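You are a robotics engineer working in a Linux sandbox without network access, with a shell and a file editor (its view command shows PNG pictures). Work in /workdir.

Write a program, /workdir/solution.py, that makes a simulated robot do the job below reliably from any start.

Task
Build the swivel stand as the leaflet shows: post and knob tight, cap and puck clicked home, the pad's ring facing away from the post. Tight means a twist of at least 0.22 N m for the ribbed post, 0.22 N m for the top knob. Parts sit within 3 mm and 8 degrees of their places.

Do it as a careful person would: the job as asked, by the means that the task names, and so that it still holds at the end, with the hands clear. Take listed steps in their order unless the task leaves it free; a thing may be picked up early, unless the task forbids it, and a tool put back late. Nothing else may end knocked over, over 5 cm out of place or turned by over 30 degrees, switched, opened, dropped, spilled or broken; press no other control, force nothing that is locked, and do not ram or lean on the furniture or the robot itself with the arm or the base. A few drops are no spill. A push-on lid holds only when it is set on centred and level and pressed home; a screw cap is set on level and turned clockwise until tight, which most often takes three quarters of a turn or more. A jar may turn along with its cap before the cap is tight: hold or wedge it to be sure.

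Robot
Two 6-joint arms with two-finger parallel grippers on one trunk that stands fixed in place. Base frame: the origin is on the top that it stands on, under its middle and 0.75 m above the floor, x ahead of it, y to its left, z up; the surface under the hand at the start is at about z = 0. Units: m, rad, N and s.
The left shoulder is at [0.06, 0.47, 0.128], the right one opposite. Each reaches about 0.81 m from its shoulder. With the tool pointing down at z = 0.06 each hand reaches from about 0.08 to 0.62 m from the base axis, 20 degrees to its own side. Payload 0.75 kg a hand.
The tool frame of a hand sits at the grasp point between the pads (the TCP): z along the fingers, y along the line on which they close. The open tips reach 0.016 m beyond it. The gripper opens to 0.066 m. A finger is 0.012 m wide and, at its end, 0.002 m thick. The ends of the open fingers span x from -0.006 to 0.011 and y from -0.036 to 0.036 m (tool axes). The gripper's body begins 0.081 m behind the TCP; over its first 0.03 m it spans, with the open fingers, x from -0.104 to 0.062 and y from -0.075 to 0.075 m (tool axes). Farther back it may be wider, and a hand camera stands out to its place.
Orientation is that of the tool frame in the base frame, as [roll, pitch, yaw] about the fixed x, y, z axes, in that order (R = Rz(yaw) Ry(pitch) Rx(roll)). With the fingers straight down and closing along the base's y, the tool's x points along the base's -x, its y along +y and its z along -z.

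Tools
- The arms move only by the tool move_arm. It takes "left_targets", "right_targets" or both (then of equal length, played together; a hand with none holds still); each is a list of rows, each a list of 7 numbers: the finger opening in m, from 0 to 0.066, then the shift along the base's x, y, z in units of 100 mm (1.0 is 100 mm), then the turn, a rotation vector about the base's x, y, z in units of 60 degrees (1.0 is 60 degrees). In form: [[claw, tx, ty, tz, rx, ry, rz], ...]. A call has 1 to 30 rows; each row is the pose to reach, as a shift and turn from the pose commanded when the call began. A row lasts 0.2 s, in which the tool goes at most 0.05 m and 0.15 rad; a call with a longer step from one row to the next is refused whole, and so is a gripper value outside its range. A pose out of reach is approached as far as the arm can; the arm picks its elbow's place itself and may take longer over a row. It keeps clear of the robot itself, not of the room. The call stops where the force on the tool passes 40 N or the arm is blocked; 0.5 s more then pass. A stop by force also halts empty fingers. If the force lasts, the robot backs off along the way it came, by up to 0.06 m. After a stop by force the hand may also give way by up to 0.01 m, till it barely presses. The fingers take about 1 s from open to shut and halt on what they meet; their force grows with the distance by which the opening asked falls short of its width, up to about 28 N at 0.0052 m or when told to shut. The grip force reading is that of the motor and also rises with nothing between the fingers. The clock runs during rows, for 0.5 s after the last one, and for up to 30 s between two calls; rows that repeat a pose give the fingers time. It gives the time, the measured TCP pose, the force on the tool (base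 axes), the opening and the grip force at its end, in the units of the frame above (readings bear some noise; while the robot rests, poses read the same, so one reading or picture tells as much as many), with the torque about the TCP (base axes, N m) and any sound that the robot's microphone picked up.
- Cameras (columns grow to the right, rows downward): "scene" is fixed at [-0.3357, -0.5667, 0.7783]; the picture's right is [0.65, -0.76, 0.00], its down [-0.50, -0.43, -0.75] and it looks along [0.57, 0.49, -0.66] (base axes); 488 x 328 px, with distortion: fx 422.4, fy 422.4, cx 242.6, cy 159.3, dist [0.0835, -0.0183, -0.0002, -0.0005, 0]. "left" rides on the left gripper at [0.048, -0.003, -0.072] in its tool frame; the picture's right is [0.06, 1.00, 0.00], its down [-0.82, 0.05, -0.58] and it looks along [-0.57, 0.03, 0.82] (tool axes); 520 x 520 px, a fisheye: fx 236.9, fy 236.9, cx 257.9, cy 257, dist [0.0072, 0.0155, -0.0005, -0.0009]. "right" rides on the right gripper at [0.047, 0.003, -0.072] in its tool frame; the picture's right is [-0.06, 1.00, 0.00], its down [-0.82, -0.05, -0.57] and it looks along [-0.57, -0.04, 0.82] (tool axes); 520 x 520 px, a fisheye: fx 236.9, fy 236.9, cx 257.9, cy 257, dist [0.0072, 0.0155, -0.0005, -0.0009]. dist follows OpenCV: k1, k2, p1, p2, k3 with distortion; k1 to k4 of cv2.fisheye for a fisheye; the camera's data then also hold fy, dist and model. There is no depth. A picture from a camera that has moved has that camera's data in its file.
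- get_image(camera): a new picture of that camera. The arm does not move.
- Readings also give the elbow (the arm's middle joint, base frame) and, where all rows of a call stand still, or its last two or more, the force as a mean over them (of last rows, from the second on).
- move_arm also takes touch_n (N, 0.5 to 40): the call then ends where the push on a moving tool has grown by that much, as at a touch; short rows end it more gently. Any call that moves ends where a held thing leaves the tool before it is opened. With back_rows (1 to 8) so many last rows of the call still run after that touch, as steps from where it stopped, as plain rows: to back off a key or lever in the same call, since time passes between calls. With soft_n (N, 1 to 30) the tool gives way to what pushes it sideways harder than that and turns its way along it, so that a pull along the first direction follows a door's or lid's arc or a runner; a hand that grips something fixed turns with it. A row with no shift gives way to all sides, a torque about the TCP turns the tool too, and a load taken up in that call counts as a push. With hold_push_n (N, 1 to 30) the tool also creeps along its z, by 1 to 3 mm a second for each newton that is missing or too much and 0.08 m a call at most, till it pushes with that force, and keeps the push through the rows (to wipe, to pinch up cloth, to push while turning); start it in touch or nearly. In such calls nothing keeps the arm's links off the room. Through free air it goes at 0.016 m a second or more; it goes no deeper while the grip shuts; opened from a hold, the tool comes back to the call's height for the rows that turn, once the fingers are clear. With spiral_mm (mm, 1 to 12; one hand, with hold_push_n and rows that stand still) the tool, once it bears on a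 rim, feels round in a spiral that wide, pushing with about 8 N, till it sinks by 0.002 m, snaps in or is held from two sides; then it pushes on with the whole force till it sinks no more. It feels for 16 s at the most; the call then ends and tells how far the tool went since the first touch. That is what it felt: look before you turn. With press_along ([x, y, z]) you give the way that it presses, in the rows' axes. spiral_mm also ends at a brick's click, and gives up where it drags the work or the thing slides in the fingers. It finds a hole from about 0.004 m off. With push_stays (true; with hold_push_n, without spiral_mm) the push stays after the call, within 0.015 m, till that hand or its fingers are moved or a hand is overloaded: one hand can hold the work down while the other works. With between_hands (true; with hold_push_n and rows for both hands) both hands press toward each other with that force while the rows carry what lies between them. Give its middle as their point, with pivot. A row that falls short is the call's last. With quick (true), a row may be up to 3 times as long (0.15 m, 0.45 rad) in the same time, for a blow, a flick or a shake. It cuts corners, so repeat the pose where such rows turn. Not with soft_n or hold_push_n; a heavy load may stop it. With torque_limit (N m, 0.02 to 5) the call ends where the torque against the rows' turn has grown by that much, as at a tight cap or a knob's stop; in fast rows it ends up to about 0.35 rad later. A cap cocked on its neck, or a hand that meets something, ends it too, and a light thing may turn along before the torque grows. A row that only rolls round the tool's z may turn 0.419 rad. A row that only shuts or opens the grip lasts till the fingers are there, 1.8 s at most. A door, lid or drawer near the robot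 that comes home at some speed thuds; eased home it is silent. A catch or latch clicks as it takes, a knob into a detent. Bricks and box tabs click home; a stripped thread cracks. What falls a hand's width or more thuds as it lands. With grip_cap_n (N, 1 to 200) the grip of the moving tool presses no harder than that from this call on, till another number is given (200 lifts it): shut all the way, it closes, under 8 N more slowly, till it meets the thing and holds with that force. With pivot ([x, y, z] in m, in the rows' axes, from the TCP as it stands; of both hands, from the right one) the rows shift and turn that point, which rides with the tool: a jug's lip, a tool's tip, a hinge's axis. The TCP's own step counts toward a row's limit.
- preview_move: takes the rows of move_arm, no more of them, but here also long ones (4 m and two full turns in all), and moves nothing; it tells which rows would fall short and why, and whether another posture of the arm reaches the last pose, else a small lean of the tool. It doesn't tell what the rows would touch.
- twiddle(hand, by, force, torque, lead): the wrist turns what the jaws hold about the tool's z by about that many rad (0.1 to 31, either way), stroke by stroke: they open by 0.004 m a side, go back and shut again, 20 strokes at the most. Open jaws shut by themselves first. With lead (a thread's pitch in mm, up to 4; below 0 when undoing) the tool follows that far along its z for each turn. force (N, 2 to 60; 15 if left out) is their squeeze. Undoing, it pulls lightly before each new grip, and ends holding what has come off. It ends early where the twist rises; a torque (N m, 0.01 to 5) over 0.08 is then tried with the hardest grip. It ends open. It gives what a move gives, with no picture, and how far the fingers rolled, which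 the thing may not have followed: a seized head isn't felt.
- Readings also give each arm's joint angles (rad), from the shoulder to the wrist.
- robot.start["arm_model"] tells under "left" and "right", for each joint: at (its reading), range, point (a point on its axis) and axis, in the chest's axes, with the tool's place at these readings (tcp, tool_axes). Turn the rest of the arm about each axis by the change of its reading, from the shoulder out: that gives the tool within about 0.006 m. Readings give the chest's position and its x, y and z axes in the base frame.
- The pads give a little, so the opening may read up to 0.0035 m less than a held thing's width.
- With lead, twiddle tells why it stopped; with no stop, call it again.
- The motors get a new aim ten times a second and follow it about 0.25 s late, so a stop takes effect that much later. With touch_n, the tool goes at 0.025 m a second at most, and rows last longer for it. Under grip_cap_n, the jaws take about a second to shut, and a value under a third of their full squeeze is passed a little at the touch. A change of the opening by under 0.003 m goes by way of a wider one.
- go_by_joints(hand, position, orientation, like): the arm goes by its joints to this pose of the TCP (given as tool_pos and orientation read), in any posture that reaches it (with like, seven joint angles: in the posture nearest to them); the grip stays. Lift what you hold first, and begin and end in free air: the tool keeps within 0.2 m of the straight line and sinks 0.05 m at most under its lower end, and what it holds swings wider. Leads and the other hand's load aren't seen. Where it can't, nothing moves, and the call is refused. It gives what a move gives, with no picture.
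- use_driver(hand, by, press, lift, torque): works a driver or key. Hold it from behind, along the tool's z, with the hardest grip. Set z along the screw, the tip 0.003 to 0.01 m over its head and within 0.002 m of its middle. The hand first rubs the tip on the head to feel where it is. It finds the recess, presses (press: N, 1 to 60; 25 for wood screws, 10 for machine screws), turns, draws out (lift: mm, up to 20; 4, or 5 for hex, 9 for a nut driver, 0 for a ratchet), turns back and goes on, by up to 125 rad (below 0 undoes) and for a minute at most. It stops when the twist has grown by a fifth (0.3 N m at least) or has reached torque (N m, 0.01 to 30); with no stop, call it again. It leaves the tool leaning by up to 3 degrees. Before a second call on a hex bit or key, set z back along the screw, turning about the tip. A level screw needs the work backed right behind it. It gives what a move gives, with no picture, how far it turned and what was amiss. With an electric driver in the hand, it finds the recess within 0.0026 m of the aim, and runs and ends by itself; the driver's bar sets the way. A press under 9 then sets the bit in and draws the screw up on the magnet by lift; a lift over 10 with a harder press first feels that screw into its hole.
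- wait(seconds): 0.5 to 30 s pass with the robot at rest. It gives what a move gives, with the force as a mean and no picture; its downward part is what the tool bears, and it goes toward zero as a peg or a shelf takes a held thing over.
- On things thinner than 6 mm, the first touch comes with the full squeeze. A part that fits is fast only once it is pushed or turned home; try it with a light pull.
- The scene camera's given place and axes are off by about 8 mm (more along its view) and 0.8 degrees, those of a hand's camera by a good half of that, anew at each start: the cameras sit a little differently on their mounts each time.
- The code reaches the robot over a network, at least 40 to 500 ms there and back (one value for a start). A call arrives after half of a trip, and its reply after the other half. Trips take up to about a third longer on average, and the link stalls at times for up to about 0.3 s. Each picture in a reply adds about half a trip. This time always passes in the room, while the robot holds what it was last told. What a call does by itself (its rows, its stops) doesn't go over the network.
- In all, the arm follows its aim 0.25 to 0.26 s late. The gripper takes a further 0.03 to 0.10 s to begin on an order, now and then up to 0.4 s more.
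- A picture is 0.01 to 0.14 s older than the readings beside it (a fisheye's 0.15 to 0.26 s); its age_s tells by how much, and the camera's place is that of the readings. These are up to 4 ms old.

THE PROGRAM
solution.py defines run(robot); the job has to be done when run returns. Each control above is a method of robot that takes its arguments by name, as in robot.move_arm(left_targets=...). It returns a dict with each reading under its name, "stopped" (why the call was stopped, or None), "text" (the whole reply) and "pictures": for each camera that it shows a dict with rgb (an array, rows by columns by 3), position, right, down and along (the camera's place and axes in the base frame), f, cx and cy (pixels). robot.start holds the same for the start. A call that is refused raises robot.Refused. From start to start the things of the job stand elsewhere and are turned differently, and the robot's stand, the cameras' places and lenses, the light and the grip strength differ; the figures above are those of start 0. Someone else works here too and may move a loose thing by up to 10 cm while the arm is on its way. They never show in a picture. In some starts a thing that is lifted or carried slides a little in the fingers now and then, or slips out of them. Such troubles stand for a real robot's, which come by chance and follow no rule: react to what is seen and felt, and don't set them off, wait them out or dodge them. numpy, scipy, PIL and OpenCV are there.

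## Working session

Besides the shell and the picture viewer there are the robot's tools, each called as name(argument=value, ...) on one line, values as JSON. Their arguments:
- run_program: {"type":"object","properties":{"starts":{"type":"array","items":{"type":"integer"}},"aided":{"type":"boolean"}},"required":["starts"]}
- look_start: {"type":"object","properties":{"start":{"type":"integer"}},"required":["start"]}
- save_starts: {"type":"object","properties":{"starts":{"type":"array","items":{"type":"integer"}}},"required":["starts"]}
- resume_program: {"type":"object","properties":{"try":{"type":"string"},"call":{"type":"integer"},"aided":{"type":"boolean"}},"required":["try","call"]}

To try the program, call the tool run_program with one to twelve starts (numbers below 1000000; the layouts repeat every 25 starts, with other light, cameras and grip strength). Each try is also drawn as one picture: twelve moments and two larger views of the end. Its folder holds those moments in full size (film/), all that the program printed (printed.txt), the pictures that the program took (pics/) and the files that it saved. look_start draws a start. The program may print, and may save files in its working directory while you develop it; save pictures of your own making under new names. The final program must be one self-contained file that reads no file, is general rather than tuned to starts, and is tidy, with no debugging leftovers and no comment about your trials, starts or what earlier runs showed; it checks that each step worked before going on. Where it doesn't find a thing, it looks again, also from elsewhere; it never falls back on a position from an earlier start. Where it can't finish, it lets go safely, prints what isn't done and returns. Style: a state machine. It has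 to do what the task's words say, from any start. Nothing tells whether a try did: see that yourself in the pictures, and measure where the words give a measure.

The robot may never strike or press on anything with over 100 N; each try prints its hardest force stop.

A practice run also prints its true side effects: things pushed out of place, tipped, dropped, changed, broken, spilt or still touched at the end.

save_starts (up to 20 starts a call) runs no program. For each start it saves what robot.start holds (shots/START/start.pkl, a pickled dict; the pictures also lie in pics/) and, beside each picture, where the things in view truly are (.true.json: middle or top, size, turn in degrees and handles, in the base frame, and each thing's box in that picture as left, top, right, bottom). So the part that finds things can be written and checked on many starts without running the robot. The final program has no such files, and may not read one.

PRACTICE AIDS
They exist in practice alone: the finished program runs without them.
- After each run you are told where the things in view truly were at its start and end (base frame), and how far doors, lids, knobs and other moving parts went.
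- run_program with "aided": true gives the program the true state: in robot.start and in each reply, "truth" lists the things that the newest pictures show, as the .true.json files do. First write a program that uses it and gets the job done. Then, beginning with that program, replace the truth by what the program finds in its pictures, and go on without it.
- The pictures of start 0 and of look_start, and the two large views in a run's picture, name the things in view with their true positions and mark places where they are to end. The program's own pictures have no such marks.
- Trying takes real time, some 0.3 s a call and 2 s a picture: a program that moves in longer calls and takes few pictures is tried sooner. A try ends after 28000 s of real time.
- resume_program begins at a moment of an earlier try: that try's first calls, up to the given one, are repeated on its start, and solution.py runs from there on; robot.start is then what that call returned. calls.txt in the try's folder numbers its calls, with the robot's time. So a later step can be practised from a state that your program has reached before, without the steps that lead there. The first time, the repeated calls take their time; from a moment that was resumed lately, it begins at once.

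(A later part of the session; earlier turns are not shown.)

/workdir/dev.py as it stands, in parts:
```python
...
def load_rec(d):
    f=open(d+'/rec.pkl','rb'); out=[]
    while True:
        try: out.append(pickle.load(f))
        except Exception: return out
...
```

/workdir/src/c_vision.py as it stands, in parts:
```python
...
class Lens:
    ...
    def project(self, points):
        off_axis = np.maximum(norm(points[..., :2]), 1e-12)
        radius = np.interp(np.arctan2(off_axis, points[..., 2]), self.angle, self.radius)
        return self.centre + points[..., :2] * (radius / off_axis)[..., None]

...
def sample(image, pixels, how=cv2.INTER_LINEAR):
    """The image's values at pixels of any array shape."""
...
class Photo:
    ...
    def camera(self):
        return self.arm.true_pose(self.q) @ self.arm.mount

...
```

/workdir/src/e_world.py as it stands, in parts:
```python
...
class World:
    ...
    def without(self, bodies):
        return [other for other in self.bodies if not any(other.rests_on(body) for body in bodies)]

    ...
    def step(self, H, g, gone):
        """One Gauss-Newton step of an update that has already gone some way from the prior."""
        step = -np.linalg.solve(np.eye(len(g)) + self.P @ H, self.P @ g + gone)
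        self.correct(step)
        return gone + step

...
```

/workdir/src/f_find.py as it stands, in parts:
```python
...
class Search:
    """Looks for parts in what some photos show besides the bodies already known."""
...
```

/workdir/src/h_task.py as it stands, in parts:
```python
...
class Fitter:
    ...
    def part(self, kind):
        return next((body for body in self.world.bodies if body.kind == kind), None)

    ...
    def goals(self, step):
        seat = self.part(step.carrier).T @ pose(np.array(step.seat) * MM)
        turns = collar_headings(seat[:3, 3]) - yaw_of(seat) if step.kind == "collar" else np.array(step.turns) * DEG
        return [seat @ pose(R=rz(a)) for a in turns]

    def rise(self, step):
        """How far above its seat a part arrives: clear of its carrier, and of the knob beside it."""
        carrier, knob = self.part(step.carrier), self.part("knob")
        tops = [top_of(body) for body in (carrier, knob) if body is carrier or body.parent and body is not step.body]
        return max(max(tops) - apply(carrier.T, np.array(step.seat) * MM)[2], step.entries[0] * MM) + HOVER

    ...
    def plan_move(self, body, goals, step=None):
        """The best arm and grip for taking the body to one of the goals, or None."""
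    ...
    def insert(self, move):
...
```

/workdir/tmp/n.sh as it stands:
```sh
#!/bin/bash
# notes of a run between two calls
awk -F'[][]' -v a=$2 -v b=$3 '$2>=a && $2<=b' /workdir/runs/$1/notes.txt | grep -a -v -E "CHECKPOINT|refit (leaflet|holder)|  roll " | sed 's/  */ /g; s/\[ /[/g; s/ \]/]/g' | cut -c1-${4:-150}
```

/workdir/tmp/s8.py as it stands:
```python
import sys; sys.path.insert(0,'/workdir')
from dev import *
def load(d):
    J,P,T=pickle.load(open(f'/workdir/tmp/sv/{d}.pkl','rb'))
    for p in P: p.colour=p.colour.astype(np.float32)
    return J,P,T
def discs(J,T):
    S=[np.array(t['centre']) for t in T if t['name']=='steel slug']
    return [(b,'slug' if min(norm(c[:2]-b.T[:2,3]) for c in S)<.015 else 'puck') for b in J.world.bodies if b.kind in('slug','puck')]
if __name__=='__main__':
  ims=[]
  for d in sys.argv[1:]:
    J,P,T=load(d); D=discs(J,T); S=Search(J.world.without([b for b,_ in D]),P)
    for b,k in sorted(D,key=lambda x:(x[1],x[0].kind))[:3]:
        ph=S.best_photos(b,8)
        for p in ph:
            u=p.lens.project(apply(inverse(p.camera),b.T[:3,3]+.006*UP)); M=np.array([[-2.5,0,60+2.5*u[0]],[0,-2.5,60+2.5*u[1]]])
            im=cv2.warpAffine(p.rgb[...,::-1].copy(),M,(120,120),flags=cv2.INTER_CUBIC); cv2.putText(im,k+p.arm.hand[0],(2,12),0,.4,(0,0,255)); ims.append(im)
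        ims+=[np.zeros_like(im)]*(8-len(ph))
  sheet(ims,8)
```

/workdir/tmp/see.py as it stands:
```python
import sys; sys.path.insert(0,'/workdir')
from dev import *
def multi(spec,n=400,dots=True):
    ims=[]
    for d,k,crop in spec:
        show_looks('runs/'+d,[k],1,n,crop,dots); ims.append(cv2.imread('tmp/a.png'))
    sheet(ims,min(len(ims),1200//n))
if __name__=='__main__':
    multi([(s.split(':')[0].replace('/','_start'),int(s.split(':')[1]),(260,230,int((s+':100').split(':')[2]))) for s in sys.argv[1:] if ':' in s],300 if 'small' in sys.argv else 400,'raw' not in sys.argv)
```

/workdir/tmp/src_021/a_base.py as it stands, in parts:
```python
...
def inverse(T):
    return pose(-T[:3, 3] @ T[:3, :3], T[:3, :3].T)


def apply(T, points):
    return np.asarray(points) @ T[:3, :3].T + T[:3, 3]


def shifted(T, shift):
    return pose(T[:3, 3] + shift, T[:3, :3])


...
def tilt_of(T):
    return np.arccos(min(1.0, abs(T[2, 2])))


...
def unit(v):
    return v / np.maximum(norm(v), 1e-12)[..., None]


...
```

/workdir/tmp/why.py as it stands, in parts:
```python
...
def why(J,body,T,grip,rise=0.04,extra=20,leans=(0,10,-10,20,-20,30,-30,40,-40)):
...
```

View /workdir/tmp/a.png

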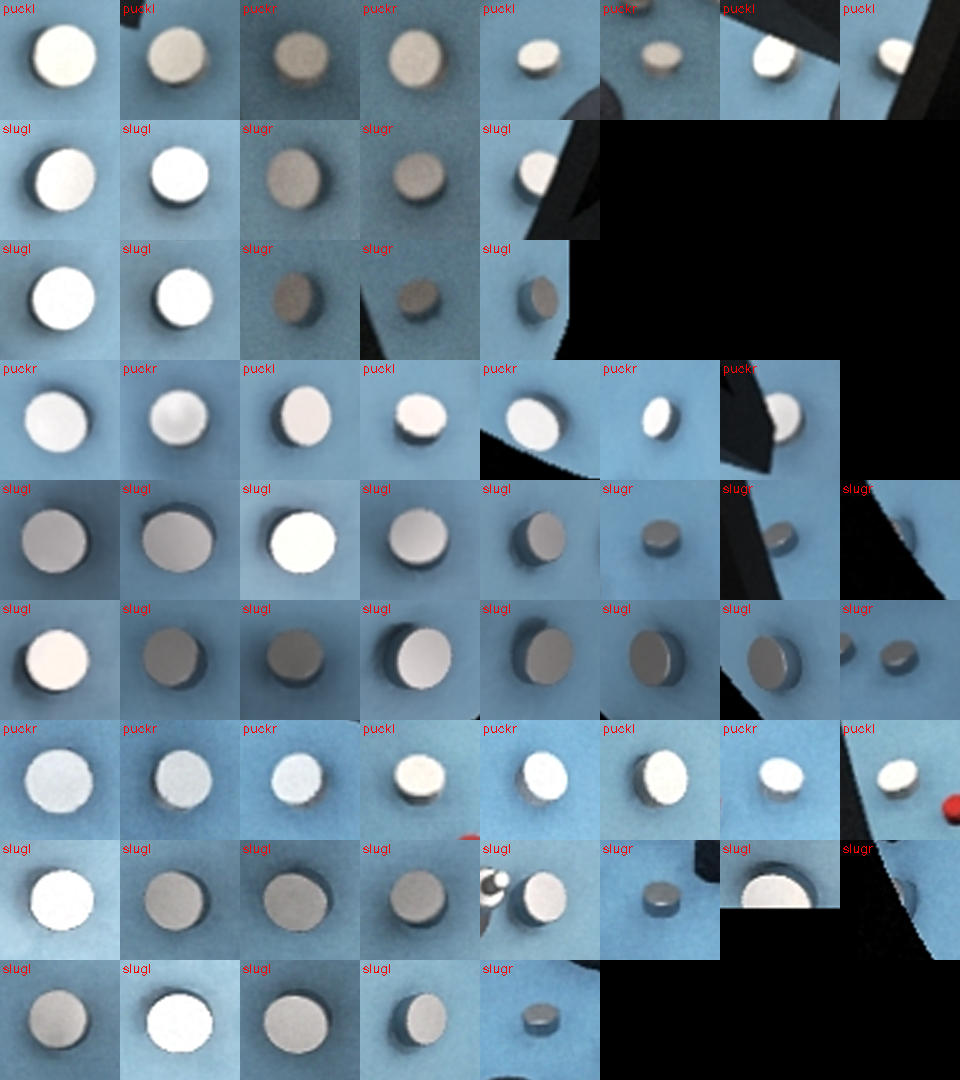

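```bash
cd /workdir; export OPENBLAS_NUM_THREADS=1; cat > tmp/s9.py <<'E'
import sys; sys.path.insert(0,'/workdir/tmp')
from s8 import *
ring=np.array([rz(a)[:,0] for a in np.arange(24)*np.pi/12])
for f in sorted(glob.glob('tmp/sv/*.pkl')):
    d=f.split('/')[-1][:-4]; J,P,T=load(d); D=discs(J,T); S=Search(J.world.without([b for b,_ in D]),P); out=[]
    for b,k in sorted(D,key=lambda x:(x[1],x[0].kind)):
        r=[]
        for p in P:
            top,beside=(p.lens.project(apply(inverse(p.camera)@b.T,pts)) for pts in (ring*.006+.012*UP,ring*.032))
            ok=sample(S.open[p],beside,cv2.INTER_NEAREST)*(sample(p.clutter,beside)<.5)>0
            if sample(S.open[p],top,cv2.INTER_NEAREST).all() and ok.mean()>.4 and unit(p.camera[:3,3]-b.T[:3,3])[2]>.6:
                r.append(np.median(sample(p.colour,top)[:,2])/np.median(sample(p.colour,beside)[ok,2]))
        r=np.array(r); out.append(f"{k[0]}{'' if k==b.kind else '*'} {len(r)} {r.min():.2f}/{np.median(r):.2f}/{r.max():.2f}")
    print(d[4:],' | '.join(out))
E
python3 tmp/s9.py
```

```text
start0 p 7 1.26/1.27/1.37 | s 7 0.71/0.77/1.00 | s 8 0.65/0.93/1.34 | s 8 0.69/0.86/1.17 | s 6 0.84/0.94/1.26
start1 p 8 1.09/1.26/1.36 | s 6 0.62/0.95/1.23 | s 7 0.64/1.05/1.27 | s 5 0.70/1.22/1.31 | s 3 1.02/1.09/1.20
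start13 p 7 1.00/1.14/1.25 | s 7 0.66/0.79/1.01 | s 7 0.66/0.87/1.15 | s 5 0.91/1.14/1.20 | s 9 0.66/0.92/1.15
start2 p 2 1.25/1.25/1.25 | s 9 0.73/0.81/1.26 | s 8 0.68/1.07/1.35 | s 7 0.70/0.84/1.27 | s 3 0.83/0.97/0.97
start3 p 3 1.25/1.35/1.37 | s 5 0.77/0.91/1.47 | s 7 0.63/0.92/1.37 | s 8 0.64/0.79/1.46 | s 5 0.63/0.69/0.90
start4 p 5 1.21/1.23/1.26 | s 8 0.70/0.78/1.09 | s 5 0.75/1.07/1.51 | s 7 0.81/1.13/1.27 | s 7 0.76/1.03/1.25
start6 p 6 1.21/1.28/1.33 | s 2 0.97/1.15/1.32 | s 8 0.68/0.84/1.30 | s 4 1.10/1.18/1.47 | s 4 0.83/0.99/1.30
start7 p 3 1.22/1.23/1.24 | s 6 0.71/0.87/1.10 | s 6 0.72/0.84/1.17 | s 9 0.71/0.84/1.22 | s 6 0.73/1.00/1.35
start105 p 7 1.09/1.13/1.24 | s 7 0.72/0.82/1.15 | s 6 0.71/0.81/0.92 | s 6 0.74/0.86/1.14 | s 8 0.71/0.83/1.12
start108 p 9 1.16/1.25/1.29 | s 6 0.64/1.00/1.14 | s 4 0.99/1.15/1.32 | s 5 0.68/0.72/0.88 | s 2 0.90/1.04/1.17
start109 p* 6 1.27/1.30/1.35 | s* 4 1.03/1.14/1.33 | s 5 0.65/0.72/1.41 | s 6 0.67/0.77/1.13 | s 3 0.67/0.92/1.01
start110 p 3 1.12/1.15/1.19 | s 6 0.67/0.79/0.94 | s 8 0.66/0.85/1.32 | s 7 0.67/0.81/1.20 | s 3 0.79/1.02/1.20
start111 p 9 1.24/1.26/1.29 | s 8 0.67/0.80/1.02 | s 4 0.89/1.01/1.32 | s 8 0.73/0.92/1.44 | s 7 0.64/1.10/1.32
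start112 p 3 1.16/1.17/1.25 | s 4 0.72/0.85/1.00 | s 9 0.69/0.87/1.25 | s 4 0.70/1.01/1.34 | s 4 0.77/0.90/1.21
start114 p 1 1.23/1.23/1.23 | s 7 0.70/0.83/1.32 | s 5 0.72/0.85/1.51 | s 6 0.80/1.08/1.32 | s 5 0.70/1.32/1.43
start115 p* 6 1.22/1.24/1.27 | s* 6 0.64/1.11/1.33 | s 8 0.60/0.75/1.47 | s 8 0.63/0.90/1.51 | s 6 0.64/0.88/1.54
start116 p 3 1.25/1.26/1.28 | s 6 0.75/1.05/1.39 | s 1 1.02/1.02/1.02 | s 5 0.75/0.76/0.96 | s 6 0.65/0.95/1.33
start117 p 10 1.23/1.28/1.32 | s 9 0.67/0.86/1.29 | s 8 0.68/0.79/1.39 | s 6 0.68/0.78/0.93 | s 7 0.63/0.99/1.30
```

```bash
cd /workdir; export OPENBLAS_NUM_THREADS=1; sed -i 's/\[2\]>.6:/[2]>.35:/' tmp/s9.py; python3 tmp/s9.py | sed -E 's#/[0-9.]+/[0-9.]+##g'; cat > tmp/w.py <<'E'
import sys; sys.path.insert(0,'/workdir')
from dev import *
for d in sorted(glob.glob('runs/022*')):
    L={k:r for k,n,kw,r in load_rec(d)}; out=[]
    for l in open(d+'/notes.txt'):
        m=re.match(r'\[(\d+)\] pick (slug|puck) (\w+)',l)
        if m: out.append(f"{m[2][0]}{m[3][0]}{L[int(m[1])][m[3]+'_grip_width']*1e3:.1f}")
    print(d[-3:],*out)
E
python3 tmp/w.py
```

```text
start0 p 7 1.26 | s 9 0.68 | s 10 0.65 | s 8 0.69 | s 8 0.65
start1 p 8 1.09 | s 6 0.62 | s 7 0.64 | s 5 0.70 | s 4 0.92
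start13 p 7 1.00 | s 7 0.66 | s 10 0.62 | s 6 0.66 | s 9 0.66
start2 p 3 1.25 | s 10 0.72 | s 8 0.68 | s 11 0.70 | s 5 0.70
start3 p 4 1.25 | s 7 0.66 | s 9 0.62 | s 12 0.62 | s 9 0.63
start4 p 7 1.18 | s 10 0.67 | s 7 0.75 | s 7 0.81 | s 7 0.76
start6 p 6 1.21 | s 3 0.56 | s 8 0.68 | s 4 1.10 | s 5 0.83
start7 p 5 1.19 | s 6 0.71 | s 10 0.71 | s 10 0.71 | s 6 0.73
start105 p 8 1.06 | s 11 0.69 | s 8 0.69 | s 9 0.72 | s 9 0.70
start108 p 9 1.16 | s 6 0.64 | s 5 0.67 | s 9 0.62 | s 3 0.65
start109 p* 6 1.27 | s* 4 1.03 | s 5 0.65 | s 8 0.66 | s 3 0.67
start110 p 3 1.12 | s 6 0.67 | s 8 0.66 | s 10 0.64 | s 4 0.73
start111 p 11 1.24 | s 9 0.67 | s 5 0.68 | s 8 0.73 | s 7 0.64
start112 p 4 1.14 | s 7 0.72 | s 10 0.67 | s 4 0.70 | s 4 0.77
start114 p 2 1.22 | s 10 0.63 | s 8 0.69 | s 9 0.64 | s 6 0.62
start115 p* 6 1.22 | s* 6 0.64 | s 12 0.60 | s 8 0.63 | s 9 0.64
start116 p 7 1.25 | s 6 0.75 | s 2 0.70 | s 9 0.70 | s 8 0.65
start117 p 10 1.23 | s 9 0.67 | s 11 0.67 | s 9 0.65 | s 8 0.62
105 sr26.5 sl26.5 sl26.5 sl26.5 pr26.5 pr26.3
108 sl26.6 sl26.6 sl26.6 sl26.6 sl26.6 sl26.6 sl26.6 pr26.3 pr26.6 pr26.6 pr26.6 pr26.6 pr26.6 pr26.6 pr26.6 pr26.6 pr26.6
109 pl26.6 sl26.2 sl26.6 sl26.6 sl26.2 sl26.2 sl26.6 sl26.6 pl26.6 pl26.6 pl26.6
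110 sr26.6 sl26.6 sr26.6 sl26.6 pr26.6 pr26.6 pr26.6 pr26.6 pr26.6 pr26.6 pr26.6 pr26.6 pr26.6
111 sr27.0 sl26.7 sl26.7 sl26.5 pr26.7 pr26.5
112 sr26.4 sl26.4 sl26.4 sl26.7 pr26.4
114 sl26.5 sl26.5 sl26.5 sl26.5 sl26.5 sl26.9 pr26.5
115 sr26.4 sl26.6 sr26.4 sl26.6 sl26.5 pl26.8 pl26.6 pl26.6 pl26.6
116 sl26.7 sl26.7 sl26.7 sl26.4 sl26.4 pr26.7
117 sl26.6 sl26.6 sl26.6 sl26.6 pl26.6
```

```bash
cd /workdir; export OPENBLAS_NUM_THREADS=1; grep -a -n "pick puck" runs/022_start108/notes.txt | head -3 | cut -c1-60; ls runs/022_start108/ | grep ck_ | tr '\n' ' '; cat tmp/why.py
```

```text
430:[943] pick puck right lean 0.0 width 0.026 off [ 1.63 -0
436:[957] pick puck right lean 0.0 width 0.027 off [-0.69  0
442:[971] pick puck right lean 0.0 width 0.027 off [ 0.78  0
ck_1002.pkl ck_1009.pkl ck_1017.pkl ck_1024.pkl ck_1032.pkl ck_1039.pkl ck_1046.pkl ck_1053.pkl ck_1060.pkl ck_1067.pkl ck_1074.pkl ck_1108.pkl ck_1117.pkl ck_112.pkl ck_1152.pkl ck_1173.pkl ck_1183.pkl ck_1205.pkl ck_121.pkl ck_1214.pkl ck_1243.pkl ck_140.pkl ck_148.pkl ck_173.pkl ck_181.pkl ck_189.pkl ck_213.pkl ck_221.pkl ck_228.pkl ck_247.pkl ck_255.pkl ck_262.pkl ck_308.pkl ck_319.pkl ck_37.pkl ck_375.pkl ck_383.pkl ck_411.pkl ck_420.pkl ck_450.pkl ck_458.pkl ck_51.pkl ck_572.pkl ck_581.pkl ck_609.pkl ck_617.pkl ck_643.pkl ck_652.pkl ck_67.pkl ck_684.pkl ck_69.pkl ck_693.pkl ck_85.pkl ck_875.pkl ck_884.pkl ck_903.pkl ck_911.pkl ck_93.pkl ck_937.pkl ck_945.pkl ck_952.pkl ck_959.pkl ck_966.pkl ck_973.pkl ck_980.pkl ck_988.pkl ck_995.pkl import sys; sys.path.insert(0,'/workdir')
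from dev import *
def why(J,body,T,grip,rise=0.04,extra=20,leans=(0,10,-10,20,-20,30,-30,40,-40)):
    pts=hand_points(min(OPEN,(grip.width+extra)*MM))
    for arm in J.arms:
        for h in grip.headings:
            out=[]
            for lean in leans:
                G=T@grip.tool(h,lean); m=min(posture_margin(arm,arm.joints(shifted(G,z*UP))) for z in (0,rise))
                if m<0.06: continue
                P=np.vstack([apply(G,pts)+z*UP for z in np.arange(0,rise+.01,.015)])
                c,k=min((clearance(P,[b]),b.kind) for b in J.others(body)); out.append(f'{lean}:m{m:.2f},{k}{c*1e3:.0f}')
            if out: print(arm.hand,h,*out)
if __name__=='__main__':
    J=pickle.load(open('runs/019_start5/ck_592.pkl','rb')); b=J.part('link')
    for x in (-19,-45,-70): print(x); why(J,b,b.T,replace(GRIPS['link'],tips=(x,0,4)))
    print('goal'); why(J,b,J.goals(J.step)[0],GRIPS['link'],extra=8)
```

```bash
cd /workdir; export OPENBLAS_NUM_THREADS=1; cat > tmp/dbg2.py <<'E'
import sys; sys.path.insert(0,'/workdir/tmp')
from why import *
for n in (937,952,966,980,1060):
    J=pickle.load(open(f'runs/022_start108/ck_{n}.pkl','rb')); b=J.part('puck'); print(n,b.T[:3,3],tilt_of(b.T)/DEG,J.part('cradle').T[:3,3],J.rise(J.step))
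J=pickle.load(open(f'runs/022_start108/ck_952.pkl','rb')); b=J.part('puck')
g=replace(GRIPS['puck'][0],headings=range(0,360,30))
why(J,b,b.T,g,leans=(0,10,20,-20)); print('goal'); why(J,b,shifted(J.goals(J.step)[0],3*MM*UP),g,J.rise(J.step),extra=8,leans=(0,10,-10,20,-20,30))
E
python3 tmp/dbg2.py
```

```text
937 [ 0.39 -0.09 -0.  ] 0.0 [0.26 0.02 0.1 ] 0.02991816783888028
952 [ 0.24 -0.25  0.  ] 0.0 [0.26 0.02 0.1 ] 0.02972877668983552
966 [ 0.24 -0.25  0.  ] 0.0 [0.26 0.02 0.1 ] 0.02957275624920612
980 [ 0.24 -0.25  0.  ] 0.0 [0.26 0.02 0.1 ] 0.029448001294798257
1060 [ 0.24 -0.25  0.02] 22.54922796170941 [0.26 0.02 0.1 ] 0.02911307621883895
right 0 0:m0.47,pad36 10:m0.41,cap50 20:m0.40,cap50 -20:m0.71,pad-2
right 30 0:m0.47,cap50 10:m0.31,cap50 20:m0.19,cap50 -20:m0.79,socket12
right 60 0:m0.47,cap50 10:m0.26,cap50 -20:m0.75,socket46
right 90 0:m0.47,link38 10:m0.29,cap50 20:m0.13,cap50 -20:m0.77,link2
right 120 0:m0.47,link38 10:m0.38,cap50 20:m0.34,cap50 -20:m0.75,link-1
right 150 0:m0.47,cap50 10:m0.48,cap50 20:m0.54,pad44 -20:m0.60,cap50
right 180 0:m0.47,cap50 10:m0.58,cap50 20:m0.54,cap50 -20:m0.40,cap50
right 210 0:m0.41,cap50 10:m0.28,cap50 20:m0.20,pad37 -20:m0.18,cap50
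right 270 0:m0.30,cap50 10:m0.20,cap50 20:m0.15,cap50 -20:m0.12,cap36
right 300 0:m0.47,cap50 10:m0.60,cap50 20:m0.49,cap50 -20:m0.34,cap50
right 330 0:m0.47,pad38 10:m0.51,cap50 20:m0.60,link48 -20:m0.54,pad3
goal
left 0 0:m0.56,cradle5 10:m0.54,cradle5 -10:m0.57,cradle5 20:m0.52,cradle4 -20:m0.56,cradle5 30:m0.48,cradle4
left 30 0:m0.57,cradle5 10:m0.41,cradle5 -10:m0.70,cradle5 20:m0.25,cradle4 -20:m0.82,cradle5 30:m0.07,cradle4
left 60 0:m0.27,cradle5 10:m0.24,cradle5 -10:m0.31,cradle5 -20:m0.40,cradle5
left 120 0:m0.44,cradle5 10:m0.32,cradle5 -10:m0.50,cradle5 -20:m0.60,cradle5
left 150 0:m0.57,cradle5 10:m0.43,cradle5 -10:m0.68,cradle5 20:m0.29,cradle4 -20:m0.78,cradle5 30:m0.14,cradle4
left 180 0:m0.56,cradle5 10:m0.56,cradle5 -10:m0.54,cradle5 20:m0.56,cradle4 -20:m0.52,cradle5 30:m0.54,cradle4
left 210 0:m0.56,cradle5 10:m0.70,cradle5 -10:m0.40,cradle5 20:m0.81,cradle4 -20:m0.24,cradle5 30:m0.75,cradle4
left 240 0:m0.56,cradle5 10:m0.79,cradle5 -10:m0.29,cradle5 20:m0.64,cradle4 30:m0.43,cradle4
left 270 0:m0.55,cradle5 10:m0.82,cradle5 -10:m0.25,cradle5 20:m0.56,cradle4 30:m0.30,cradle4
left 300 0:m0.56,cradle5 10:m0.78,cradle5 -10:m0.30,cradle5 20:m0.66,cradle4 30:m0.48,cradle4
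left 330 0:m0.56,cradle5 10:m0.68,cradle5 -10:m0.42,cradle5 20:m0.78,cradle4 -20:m0.28,cradle5 30:m0.81,cradle4
right 0 0:m0.29,cradle5 10:m0.54,cradle5 20:m0.74,cradle4 30:m0.71,cradle4
right 30 0:m0.28,cradle5 10:m0.61,cradle5 20:m0.72,cradle4 30:m0.46,cradle4
right 60 0:m0.28,cradle5 10:m0.60,cradle5 20:m0.74,cradle4 30:m0.49,cradle4
right 90 0:m0.29,cradle5 10:m0.52,cradle5 20:m0.71,cradle4 30:m0.77,cradle4
right 120 0:m0.31,cradle5 10:m0.38,cradle5 -10:m0.22,cradle5 20:m0.46,cradle4 -20:m0.12,cradle5 30:m0.50,cradle4
right 150 0:m0.33,cradle5 10:m0.19,cradle5 -10:m0.44,cradle5 -20:m0.53,cradle5
right 180 0:m0.34,cradle5 -10:m0.58,cradle5 -20:m0.69,cradle5
right 210 -20:m0.07,cradle5
right 240 0:m0.17,cradle5 -10:m0.19,cradle5 -20:m0.25,cradle5
right 270 0:m0.34,cradle5 -10:m0.56,cradle5 -20:m0.73,cradle5
right 300 0:m0.32,cradle5 10:m0.23,cradle5 -10:m0.40,cradle5 20:m0.14,cradle4 -20:m0.47,cradle5
right 330 0:m0.30,cradle5 10:m0.42,cradle5 -10:m0.16,cradle5 20:m0.52,cradle4 30:m0.58,cradle4
```

```bash
cd /workdir; tmp/n.sh 022_start108 936 975; echo ...; tmp/n.sh 022_start108 1050 1108;  echo; tmp/n.sh 022_start110 832 875
```

```text
[937] seen 0.558 [0.25 -0.16 0.38 0.73 -7.07 0.2] ([0.197, -0.046, 0.118], [0.101, 0.134], -20.0, 3)
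[943] pick puck right lean 0.0 width 0.026 off [1.63 -0.88 -0.48 -0.87 -0.51 -3.39]
[945] refit puck 0.393 0.921 [-1.96 0.24 -0.96 6.73 -411.61 1.9]
[945] in hand 0.921 [-0.36 0.27 -1.66 6.88 -425.11 2.07]
[952] set down err [nan nan nan] tilt 0.0/None
[957] pick puck right lean 0.0 width 0.027 off [-0.69 0.02 -0.59 1.36 -5.14 1.6]
[959] refit puck 0.295 0.59 [-1.22 0.62 -1.2 -11.39 -384.98 -2.6]
[959] in hand 0.605 [-1.85 0.69 -2.16 -11.91 -393.31 -2.58]
[966] set down err [nan nan nan] tilt 0.0/None
[971] pick puck right lean 0.0 width 0.027 off [0.78 0.31 0.21 1.28 -0.43 0.52]
[973] refit puck 0.437 0.707 [-1.08 0.15 0.67 6.07 -345.74 1.47]
[973] in hand 0.711 [-0.29 0.2 0.83 6.53 -348.6 1.74]
...
[1053] set down err [nan nan nan] tilt 0.0/None
[1058] pick puck right lean 0.0 width 0.027 off [-1.35 -0.59 -1. 0.71 -6.08 1.53]
[1060] refit puck 0.429 0.769 [-1.47 0.09 -0.48 10.45 -386.43 1.69]
[1060] in hand 0.73 [-2.92 0.09 -1.57 11.18 -404.08 1.91]
[1067] set down err [nan nan nan] tilt 0.0/None
[1072] pick puck right lean 0.0 width 0.027 off [-0.57 -0.75 -0.38 -1.14 -3.79 4.34]
[1074] in hand 0.441 [-0.21 -0.14 -0.29 2.03 2.12 0.03]
[1076] watch [28.02 252.17 96.35] [0.4 -0.09 2.07 0.81 1.05 -0.]
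[1078] look 0.571 0.786 [0.48 0.15 26.26] err [nan nan nan] tilt 1.2/None
[1082] look 0.662 0.65 [-0.33 -0.62 6.76] err [nan nan nan] tilt 0.6/None
[1085] peck [0.08 0.25 4.77] [-0.13 -0.55 4.96] entry 4.0 F [-2.3, -5.6, -1.0]
[1087] look 0.675 0.703 [-0.21 -0.75 4.7] err [nan nan nan] tilt 0.7/None
[1093] peck [-1.03 0.42 8.64] [-0.21 1.2 3.83] entry 4.0 F [-0.1, -1.9, 1.6]
[1095] look 0.806 0.769 [-0.03 1.23 3.76] err [nan nan nan] tilt 0.8/None
[1100] peck [0.12 -0.23 8.97] [-0.28 -0.4 1.1] entry 4.0 F [-3.8, -10.4, -1.3]
[1102] look 0.613 0.777 [-0.26 -0.41 1.52] err [nan nan nan] tilt 1.0/None
[1102] down [-0.26 -0.41 1.52] F [-3.8, -10.4, -1.3]
[1103] TEXT heard: snap
[1103] press 12 147.113 [3.5, 6.4, 13.9] (None, None, None, None)
[1108] seen 0.927 [-0.03 -0.04 0.04 3.32 4.67 -0.11] (None, None, None, None)

[834] seen 0.694 [0.5 -0.71 0.27 1.91 7.24 -0.65] ([0.195, -0.042, 0.118], [0.102, 0.134], -18.0, 3)
[841] pick puck right lean 0.0 width 0.027 off [-0.1 0.43 -0.14 -1.64 3.62 -1.96]
[843] in hand 0.789 [-0.15 0.2 -0.19 -4.76 -11.37 0.]
[845] watch [21.36 196.18 75.82] [0.58 0.02 2.02 0.75 0.99 0.03]
[847] refit puck 0.436 0.645 [0.32 0.13 -2.8 3.87 -241.47 1.84]
[847] look 0.664 0.562 [-1.46 -0.32 28.17] err [nan nan nan] tilt 15.1/None
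[847] SETBACK the puck has shifted in the fingers
[859] set down err [nan nan nan] tilt 0.0/None
[864] pick puck right lean 0.0 width 0.027 off [-0.02 0.47 0.24 -1.14 1.09 3.16]
[866] refit puck 0.36 0.615 [-1.77 0.13 0.24 1.49 -359.24 0.2]
[866] in hand 0.615 [-1.82 0.15 0.56 1.29 -360.75 0.15]
[873] set down err [nan nan nan] tilt 0.0/None
```

```bash
cd /workdir; export OPENBLAS_NUM_THREADS=1; python3 tmp/see.py 022/108:945:80 022/108:959:80 022/108:1074:80 022/110:843:80 022/110:846:80 022/110:866:80; python3 - <<'E'
import sys; sys.path.insert(0,'/workdir')
from dev import *
for s,n in ((108,937),(108,952),(110,859)):
    J=pickle.load(open(f'runs/022_start{s}/ck_{n}.pkl','rb')); m=J.plan_move(J.part('puck'),J.goals(J.step),J.step); print(m and (m.arm.hand,m.step.name))
E
```

```text
('right', 'puck')
('right', 'puck')
('right', 'puck')
```

View /workdir/tmp/a.png

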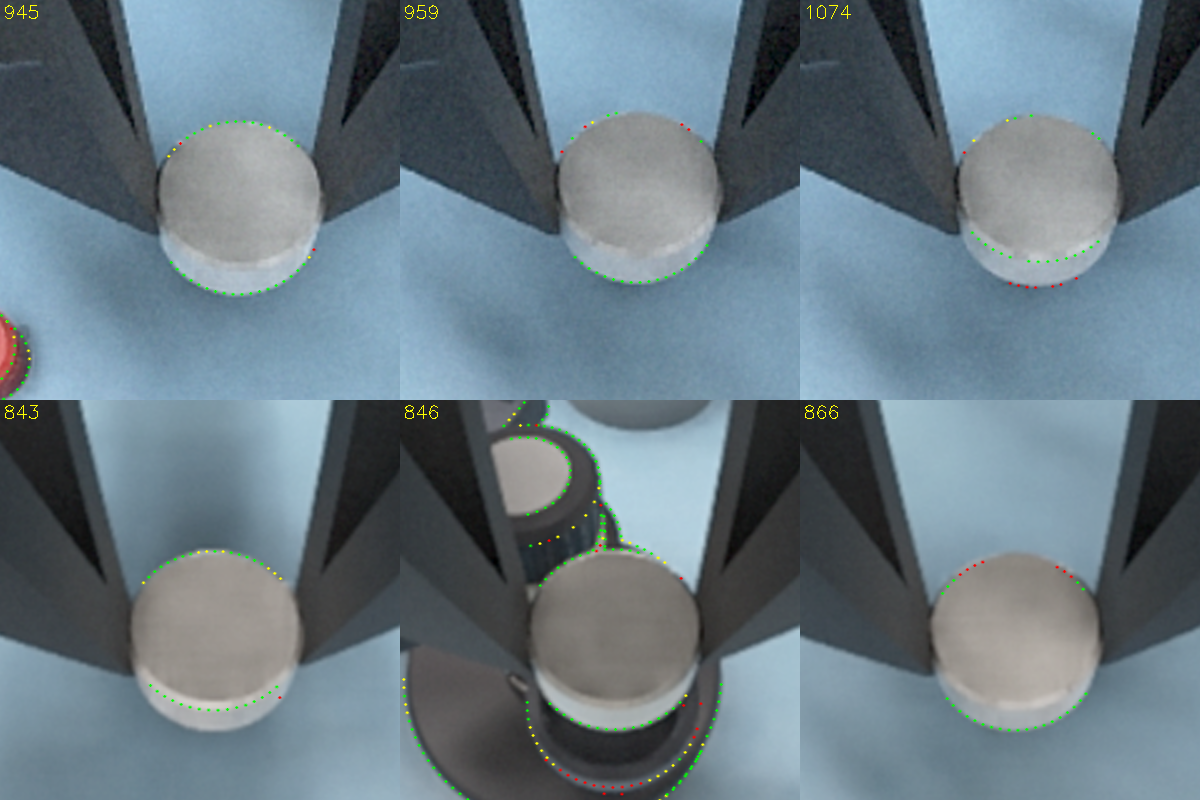

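```bash
cd /workdir; tmp/n.sh 022_start108 145 168; tmp/n.sh 022_start108 200 208; echo; tmp/n.sh 022_start105 80 190 | grep -a -E "pick|look|peck|refit|watch" | head -24
```

```text
[146] pick slug left lean 10.0 width 0.027 off [-0.21 -1.02 0.59 0.6 0.75 -1.54]
[148] refit slug 0.517 0.792 [0.66 -0.33 -2.24 3.68 -24.05 1.04]
[148] in hand 0.781 [0.59 -0.35 -1.94 4.04 -22.8 1.11]
[150] watch [137.22 -140.79 142.16] [0.69 0.4 1.59 0.48 1.27 -0.28]
[152] refit cradle 0.1 0.874 [0.82 1.08 0. 0. 0. 0.34]
[152] look 0.503 0.833 [1.61 -0.25 61.38] err [-0.8 -1.9 3.4] tilt 3.4/2
[159] refit slug 0.526 0.885 [-0.14 0.07 2.61 0.12 51.74 0.24]
[159] look 0.709 0.82 [0.93 -1.81 8.38] err [-0.5 -1.4 0.4] tilt 1.7/5
[166] peck [0.5 -0.58 7.43] [-0.13 -0.23 2.] entry 4.5 F [-1.5, 9.5, 2.3]
[168] refit slug 0.494 0.763 [-4.63 0.12 0.51 -1.64 -335.86 -0.78]
[168] look 0.746 0.8 [-2.28 -4.02 -0.09] err [-2.6 -4.7 -1.1] tilt 18.7/4
[168] SETBACK the slug has shifted in the fingers
[206] peck [-0.26 -0.77 7.03] [-0.3 -0.37 2.48] entry 4.5 F [-2.2, 10.7, 0.2]
[208] refit slug 0.561 0.767 [-4.27 0.03 0.46 -2.07 -318.83 -0.94]
[208] look 0.752 0.791 [-2.43 -3.76 0.32] err [-2.8 -3.4 -0.7] tilt 18.0/4
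[208] SETBACK the slug has shifted in the fingers

[92] pick slug right lean 0.0 width 0.026 off [1.96 0.04 -1.48 -5.12 1.83 2.41]
[96] watch [61.91 275.03 107.11] [0.32 0.07 2.31 0.99 0.94 -0.5]
[98] refit glide 0.454 0.66 [-4.46 0.47 0. 0. 0. 0.76]
[98] look 0.668 0.904 [-0.89 0.39 66.13] err [-0.2 0.1 1.1] tilt 0.8/0
[101] look 0.813 0.771 [0.56 0.93 8.26] err [-0.6 -0.4 0.3] tilt 0.8/0
[103] peck [0.55 0.49 8.17] [-0.06 -0.68 3.25] entry 4.5 F [-1.0, -1.6, 3.6]
[105] refit glide 0.516 0.719 [-4.42 0.57 0. 0. 0. 0.7]
[105] look 0.818 0.768 [-0.08 -0.58 3.15] err [-0.1 -0. 0.2] tilt 0.4/1
[109] peck [-0.12 -0.91 6.73] [-0.05 -1.03 3.54] entry 4.5 F [-2.4, -8.4, 4.2]
[111] look 0.877 0.734 [-0.02 0.45 3.49] err [0.1 -1.1 0.5] tilt 0.2/1
[120] peck [0.22 -1.31 6.45] [-0.05 -1.2 3.17] entry 4.5 F [-2.6, -5.0, 3.0]
[122] look 0.782 0.761 [-0.09 -1.04 3.24] err [0.2 -0.7 0.2] tilt 0.4/1
[129] peck [-0.24 1.05 6.3] [0.32 2.74 4.64] entry 4.5 F [-1.9, -3.1, 3.5]
[131] look 0.795 0.771 [0.14 2.69 4.57] err [0.4 -0.9 0.6] tilt 0.7/1
[137] peck [-1.01 0.99 6.89] [-1.16 0.37 3.63] entry 4.5 F [0.2, 0.6, 1.4]
[139] look 0.835 0.773 [-1.1 0.46 3.47] err [0.2 -0.2 0.5] tilt 0.2/1
[146] peck [0.9 -0.25 6.41] [0.95 -0.1 3.61] entry 4.5 F [-1.0, 0.0, 2.3]
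[148] look 0.84 0.763 [1. -0.07 3.8] err [0.3 -0.7 0.8] tilt 0.6/1
[153] peck [-0.27 1.74 7.51] [-0.5 0.77 3.38] entry 4.5 F [-0.3, -1.7, 3.8]
[155] look 0.853 0.773 [-0.63 0.8 3.31] err [-0.3 -0.8 0.3] tilt 0.2/1
[166] peck [0.16 1.56 7.28] [-0.21 -0.68 1.] entry 4.5 F [-1.1, -3.1, 0.9]
[168] refit glide 0.449 0.581 [1.14 -6.88 0. 0. 0. 0.74]
[168] look 0.915 0.769 [-0.25 -0.4 1.54] err [0. -0. 0.5] tilt 0.9/1
[180] pick slug left lean 0.0 width 0.026 off [0.25 0.46 -1.08 0.6 -0.37 0.76]
```

```bash
cd /workdir; tmp/n.sh 022_start110 1080 1176 130; echo; tmp/n.sh 022_start111 1210 1251 130
```

```text
[1080] pick pad right lean 0.0 width 0.007 off [-0.5 2.36 -0.16 -10.17 -5.08 -0.18]
[1082] refit pad 0.443 0.819 [7.17 -0.32 -6.01 3.97 36.64 5.66]
[1082] in hand 0.971 [8.5 -0.35 -7.39 4.4 49.84 4.7]
[1084] watch [54.99 159.96 83.56] [0.9 0.07 1.9 0.71 0.97 0.17]
[1086] look 0.361 0.457 [-1.55 1.77 36.25] err [-8.7 1.9 7.3] tilt 1.1/3
[1092] look 0.401 0.51 [2.4 -0.94 28.13] err [-5.8 2.2 8.1] tilt 2.0/3
[1098] TEXT heard: pop
[1099] peck [-1.33 1. 26.78] [-3.08 0.88 22.6] entry 22.0 F [-1.9, -2.9, 5.3]
[1101] look 0.366 0.423 [-0.92 0.33 24.48] err [-7.6 1.7 0.5] tilt 1.7/2
[1110] peck [0.41 0.42 25.56] [-1.1 0.49 22.81] entry 22.0 F [-2.2, -5.0, 5.2]
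[1112] refit pad 0.37 0.611 [-8.29 -0.5 -0.62 5. -1.6 -0.41]
[1112] look 0.606 0.343 [6.99 -3.08 25.25] err [1.2 -2.6 1.2] tilt 3.1/3
[1123] peck [0.79 0.06 23.58] [0.19 0.29 18.73] entry 22.0 F [-1.0, -3.7, -0.4]
[1125] look 0.643 0.411 [-0.28 -0.07 19.91] err [1.8 -3.4 7.9] tilt 4.0/4
[1128] look 0.691 0.198 [-2.35 0.88 12.65] err [0.7 -3.4 -1.4] tilt 4.6/5
[1128] SETBACK the socket is not where it was
[1135] watch [55.33 159.84 83.56] [0.9 0.06 1.9 0.72 0.96 0.15]
[1137] look 0.611 0.45 [1.49 1.36 34.16] err [3.7 -2.1 8.1] tilt 5.2/5
[1142] look 0.618 0.471 [-1.22 -1.18 28.87] err [1.9 0.4 7.8] tilt 3.9/4
[1152] peck [-0.67 -0.11 22.27] [-1. -1.07 17.04] entry 22.0 F [-1.7, -7.7, -4.3]
[1154] look 0.686 0.524 [-1.31 -1.61 17.23] err [1.8 -4. 7.2] tilt 4.6/5
[1157] look 0.743 0.432 [-0.78 0.54 6.51] err [2.2 -3.8 6.5] tilt 5.2/5
[1157] down [-0.78 0.54 6.51] F [-0.2, 2.2, 3.3]
[1162] seen 0.843 [-0.11 -0.02 0.16 -0.97 -4.78 6.48] ([0.146, -0.024, 0.191], [0.126, 0.257], -16.0, 6)
[1169] pick cap right lean 20.0 width 0.017 off [-0.91 -0.71 2.43 9.63 6.4 0.65]
[1170] press 12 140.742 [-0.2, 3.0, 9.6] (None, None, None, None)
[1171] TEXT heard: snap
[1171] press 19 138.827 [0.2, 5.6, 19.2] (None, None, None, None)
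[1175] seen 0.848 [0.32 0.23 -0.03 -1.62 0.86 -0.] (None, None, None, None)

[1212] watch [51.62 131.16 73.3] [1.23 -0.03 2.02 0.39 0.86 -2.49]
[1214] look 0.672 0.409 [0.69 0.57 36.68] err [2.3 -1.6 0.7] tilt 1.3/1
[1218] look 0.505 0.493 [-0.85 -2.05 30.24] err [2.6 0.6 1.2] tilt 2.1/2
[1227] peck [-0.42 -0.85 20.73] [-0.4 -0.69 17.47] entry 22.0 F [-0.8, -5.8, -2.9]
[1229] look 0.674 0.442 [-1.22 0.53 16.71] err [2.3 1.3 1.7] tilt 2.1/2
[1230] TEXT heard: pop
[1232] look 0.69 0.414 [-0.57 0.33 4.5] err [0.5 -0.7 -0.5] tilt 1.5/1
[1232] down [-0.57 0.33 4.5] F [-1.0, -5.9, -2.9]
[1237] seen 0.752 [-0.12 0.07 0.81 4.74 4.37 8.17] ([0.135, -0.031, 0.193], [0.13, 0.257], -18.0, 4)
[1241] refit pad 0.581 0.73 [0.25 0.36 -0.81 0.17 14.25 -9.33]
[1245] pick cap right lean 30.0 width 0.017 off [0.59 -0. -0.67 -2.69 0.62 3.63]
[1246] TEXT heard: snap
[1246] press 12 136.681 [-2.1, -0.8, 10.9] (None, None, None, None)
[1250] seen 0.765 [0.14 -0.48 -0.22 2.69 0.29 -0.09] (None, None, None, None)
```

```bash
cd /workdir; tmp/n.sh 022_start114 990 1025 130; echo; tmp/n.sh 022_start117 880 892 130; tmp/n.sh 022_start117 935 1023 130
```

```text
[991] pick pad right lean 0.0 width 0.007 off [-0.48 -0.07 0.66 4.3 -1.49 -4.51]
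[993] in hand 0.833 [-1.69 -0.03 -0.16 -0.34 -7.65 2.24]
[996] watch [52.71 130.73 73.3] [1.17 -0.13 2.18 0.77 0.79 -2.81]
[998] look 0.518 0.571 [-0.66 4.3 37.67] err [1.9 4.8 3.7] tilt 2.2/2
[1003] look 0.585 0.524 [0.65 -1.08 31.55] err [3.2 7.2 6.5] tilt 4.0/3
[1008] TEXT heard: pop
[1008] peck [0.47 0.84 26.66] [-1.11 -0.35 21.29] entry 22.0 F [-1.3, -8.0, -0.3]
[1010] look 0.604 0.437 [0.37 -0.74 21.33] err [3.8 3.9 0.3] tilt 3.0/3
[1016] peck [0.19 0.72 21.77] [0.28 1.44 20.79] entry 22.0 F [0.4, 1.8, 2.1]
[1018] refit pad 0.574 0.758 [-0.49 -0.84 3.95 7.18 -12.41 -2.28]
[1018] look 0.721 0.477 [0.83 1.45 18.16] err [4.2 2.9 1.1] tilt 3.7/3
[1021] look 0.671 0.492 [0.57 1.26 3.09] err [2.7 -0.1 0.1] tilt 2.9/3
[1021] down [0.57 1.26 3.09] F [-0.6, -2.2, 0.1]

[880] look 0.686 0.783 [-0.13 -0.03 11.79] err [nan nan nan] tilt 1.0/None
[882] peck [0.65 -0.48 3.71] [0.3 0.06 1.67] entry 4.0 F [-2.1, 5.2, 0.3]
[884] look 0.888 0.822 [0.27 0.28 1.46] err [nan nan nan] tilt 0.4/None
[884] down [0.27 0.28 1.46] F [-2.1, 5.2, 0.3]
[885] TEXT heard: snap
[885] press 12 144.339 [0.8, 1.1, 13.5] (None, None, None, None)
[886] TEXT heard: pop
[890] seen 0.979 [-0.19 0.37 0.16 11.27 -2.6 -0.05] (None, None, None, None)
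[941] look 0.494 0.669 [0.14 -0.87 18.22] err [-0.3 -2.2 0.1] tilt 2.1/2
[951] TEXT heard: pop
[951] peck [0.49 0.68 14.44] [-0.29 0.22 6.47] entry 11.0 F [-0.6, 0.8, 2.3]
[953] look 0.484 0.497 [-0.68 -0.49 7.48] err [-1.3 -2.8 -0.3] tilt 1.6/2
[956] look 0.582 0.556 [-0.44 -0.27 3.62] err [-1.2 -3.7 -0.9] tilt 1.7/3
[956] down [-0.44 -0.27 3.62] F [-0.8, -1.4, 1.4]
[961] seen 0.588 [0.04 0.13 -0.33 1.4 -5.09 3.75] ([0.146, -0.039, 0.136], [0.117, 0.155], -18.0, 3)
[967] pick cap right lean 0.0 width 0.017 off [-0.75 -0.52 0.85 -4.26 -1.71 3.3]
[968] TEXT heard: snap
[968] press 12 140.197 [2.5, 4.2, 13.3] (None, None, None, None)
[972] seen 0.735 [0.3 0.05 0.09 1.26 2.12 -0.08] (None, None, None, None)
[975] refit pad 0.508 0.937 [-0.01 0.41 4.7 -3.98 2.57 -3.98]
[980] pick pad right lean 0.0 width 0.007 off [1.6 0.63 -1.17 -10.51 3.04 -3.58]
[982] in hand 0.901 [2.33 -0.21 -1.6 3.79 9.73 4.27]
[984] watch [17.76 168.21 83.56] [1.06 -0.03 2. 0.67 0.64 0.04]
[986] look 0.611 0.471 [-0.02 1.99 37.78] err [0.7 0.9 8.8] tilt 1.6/2
[991] look 0.549 0.483 [0.09 -2.8 28.75] err [0.7 -0.7 7.7] tilt 1.5/2
[999] TEXT heard: pop
[999] peck [0.64 0.42 29.72] [-1.64 1.79 23.12] entry 22.0 F [-1.9, -7.4, 4.1]
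[1001] look 0.448 0.279 [-1.6 1.4 21.92] err [0.3 -0.5 -2.1] tilt 1.4/2
[1008] peck [0.25 -1.57 25.66] [0.42 0.01 21.] entry 22.0 F [-0.3, -3.4, -0.6]
[1010] look 0.521 0.511 [0.02 -1.81 22.65] err [-0.6 -1.6 8.6] tilt 0.5/1
[1021] peck [0.33 1.18 28.74] [-2.03 1.95 22.04] entry 22.0 F [-2.4, -3.8, 4.4]
[1023] look 0.472 0.131 [-1.71 3.53 19.61] err [0. -0.2 -3.4] tilt 2.2/3
[1023] SETBACK the socket is not where it was
```

```bash
cd /workdir; export OPENBLAS_NUM_THREADS=1; python3 tmp/see.py 022/110:1091:260 022/110:1092:260 022/114:1002:260 022/114:1003:260 022/117:990:260 022/117:991:260
```

```text
(no output)
```

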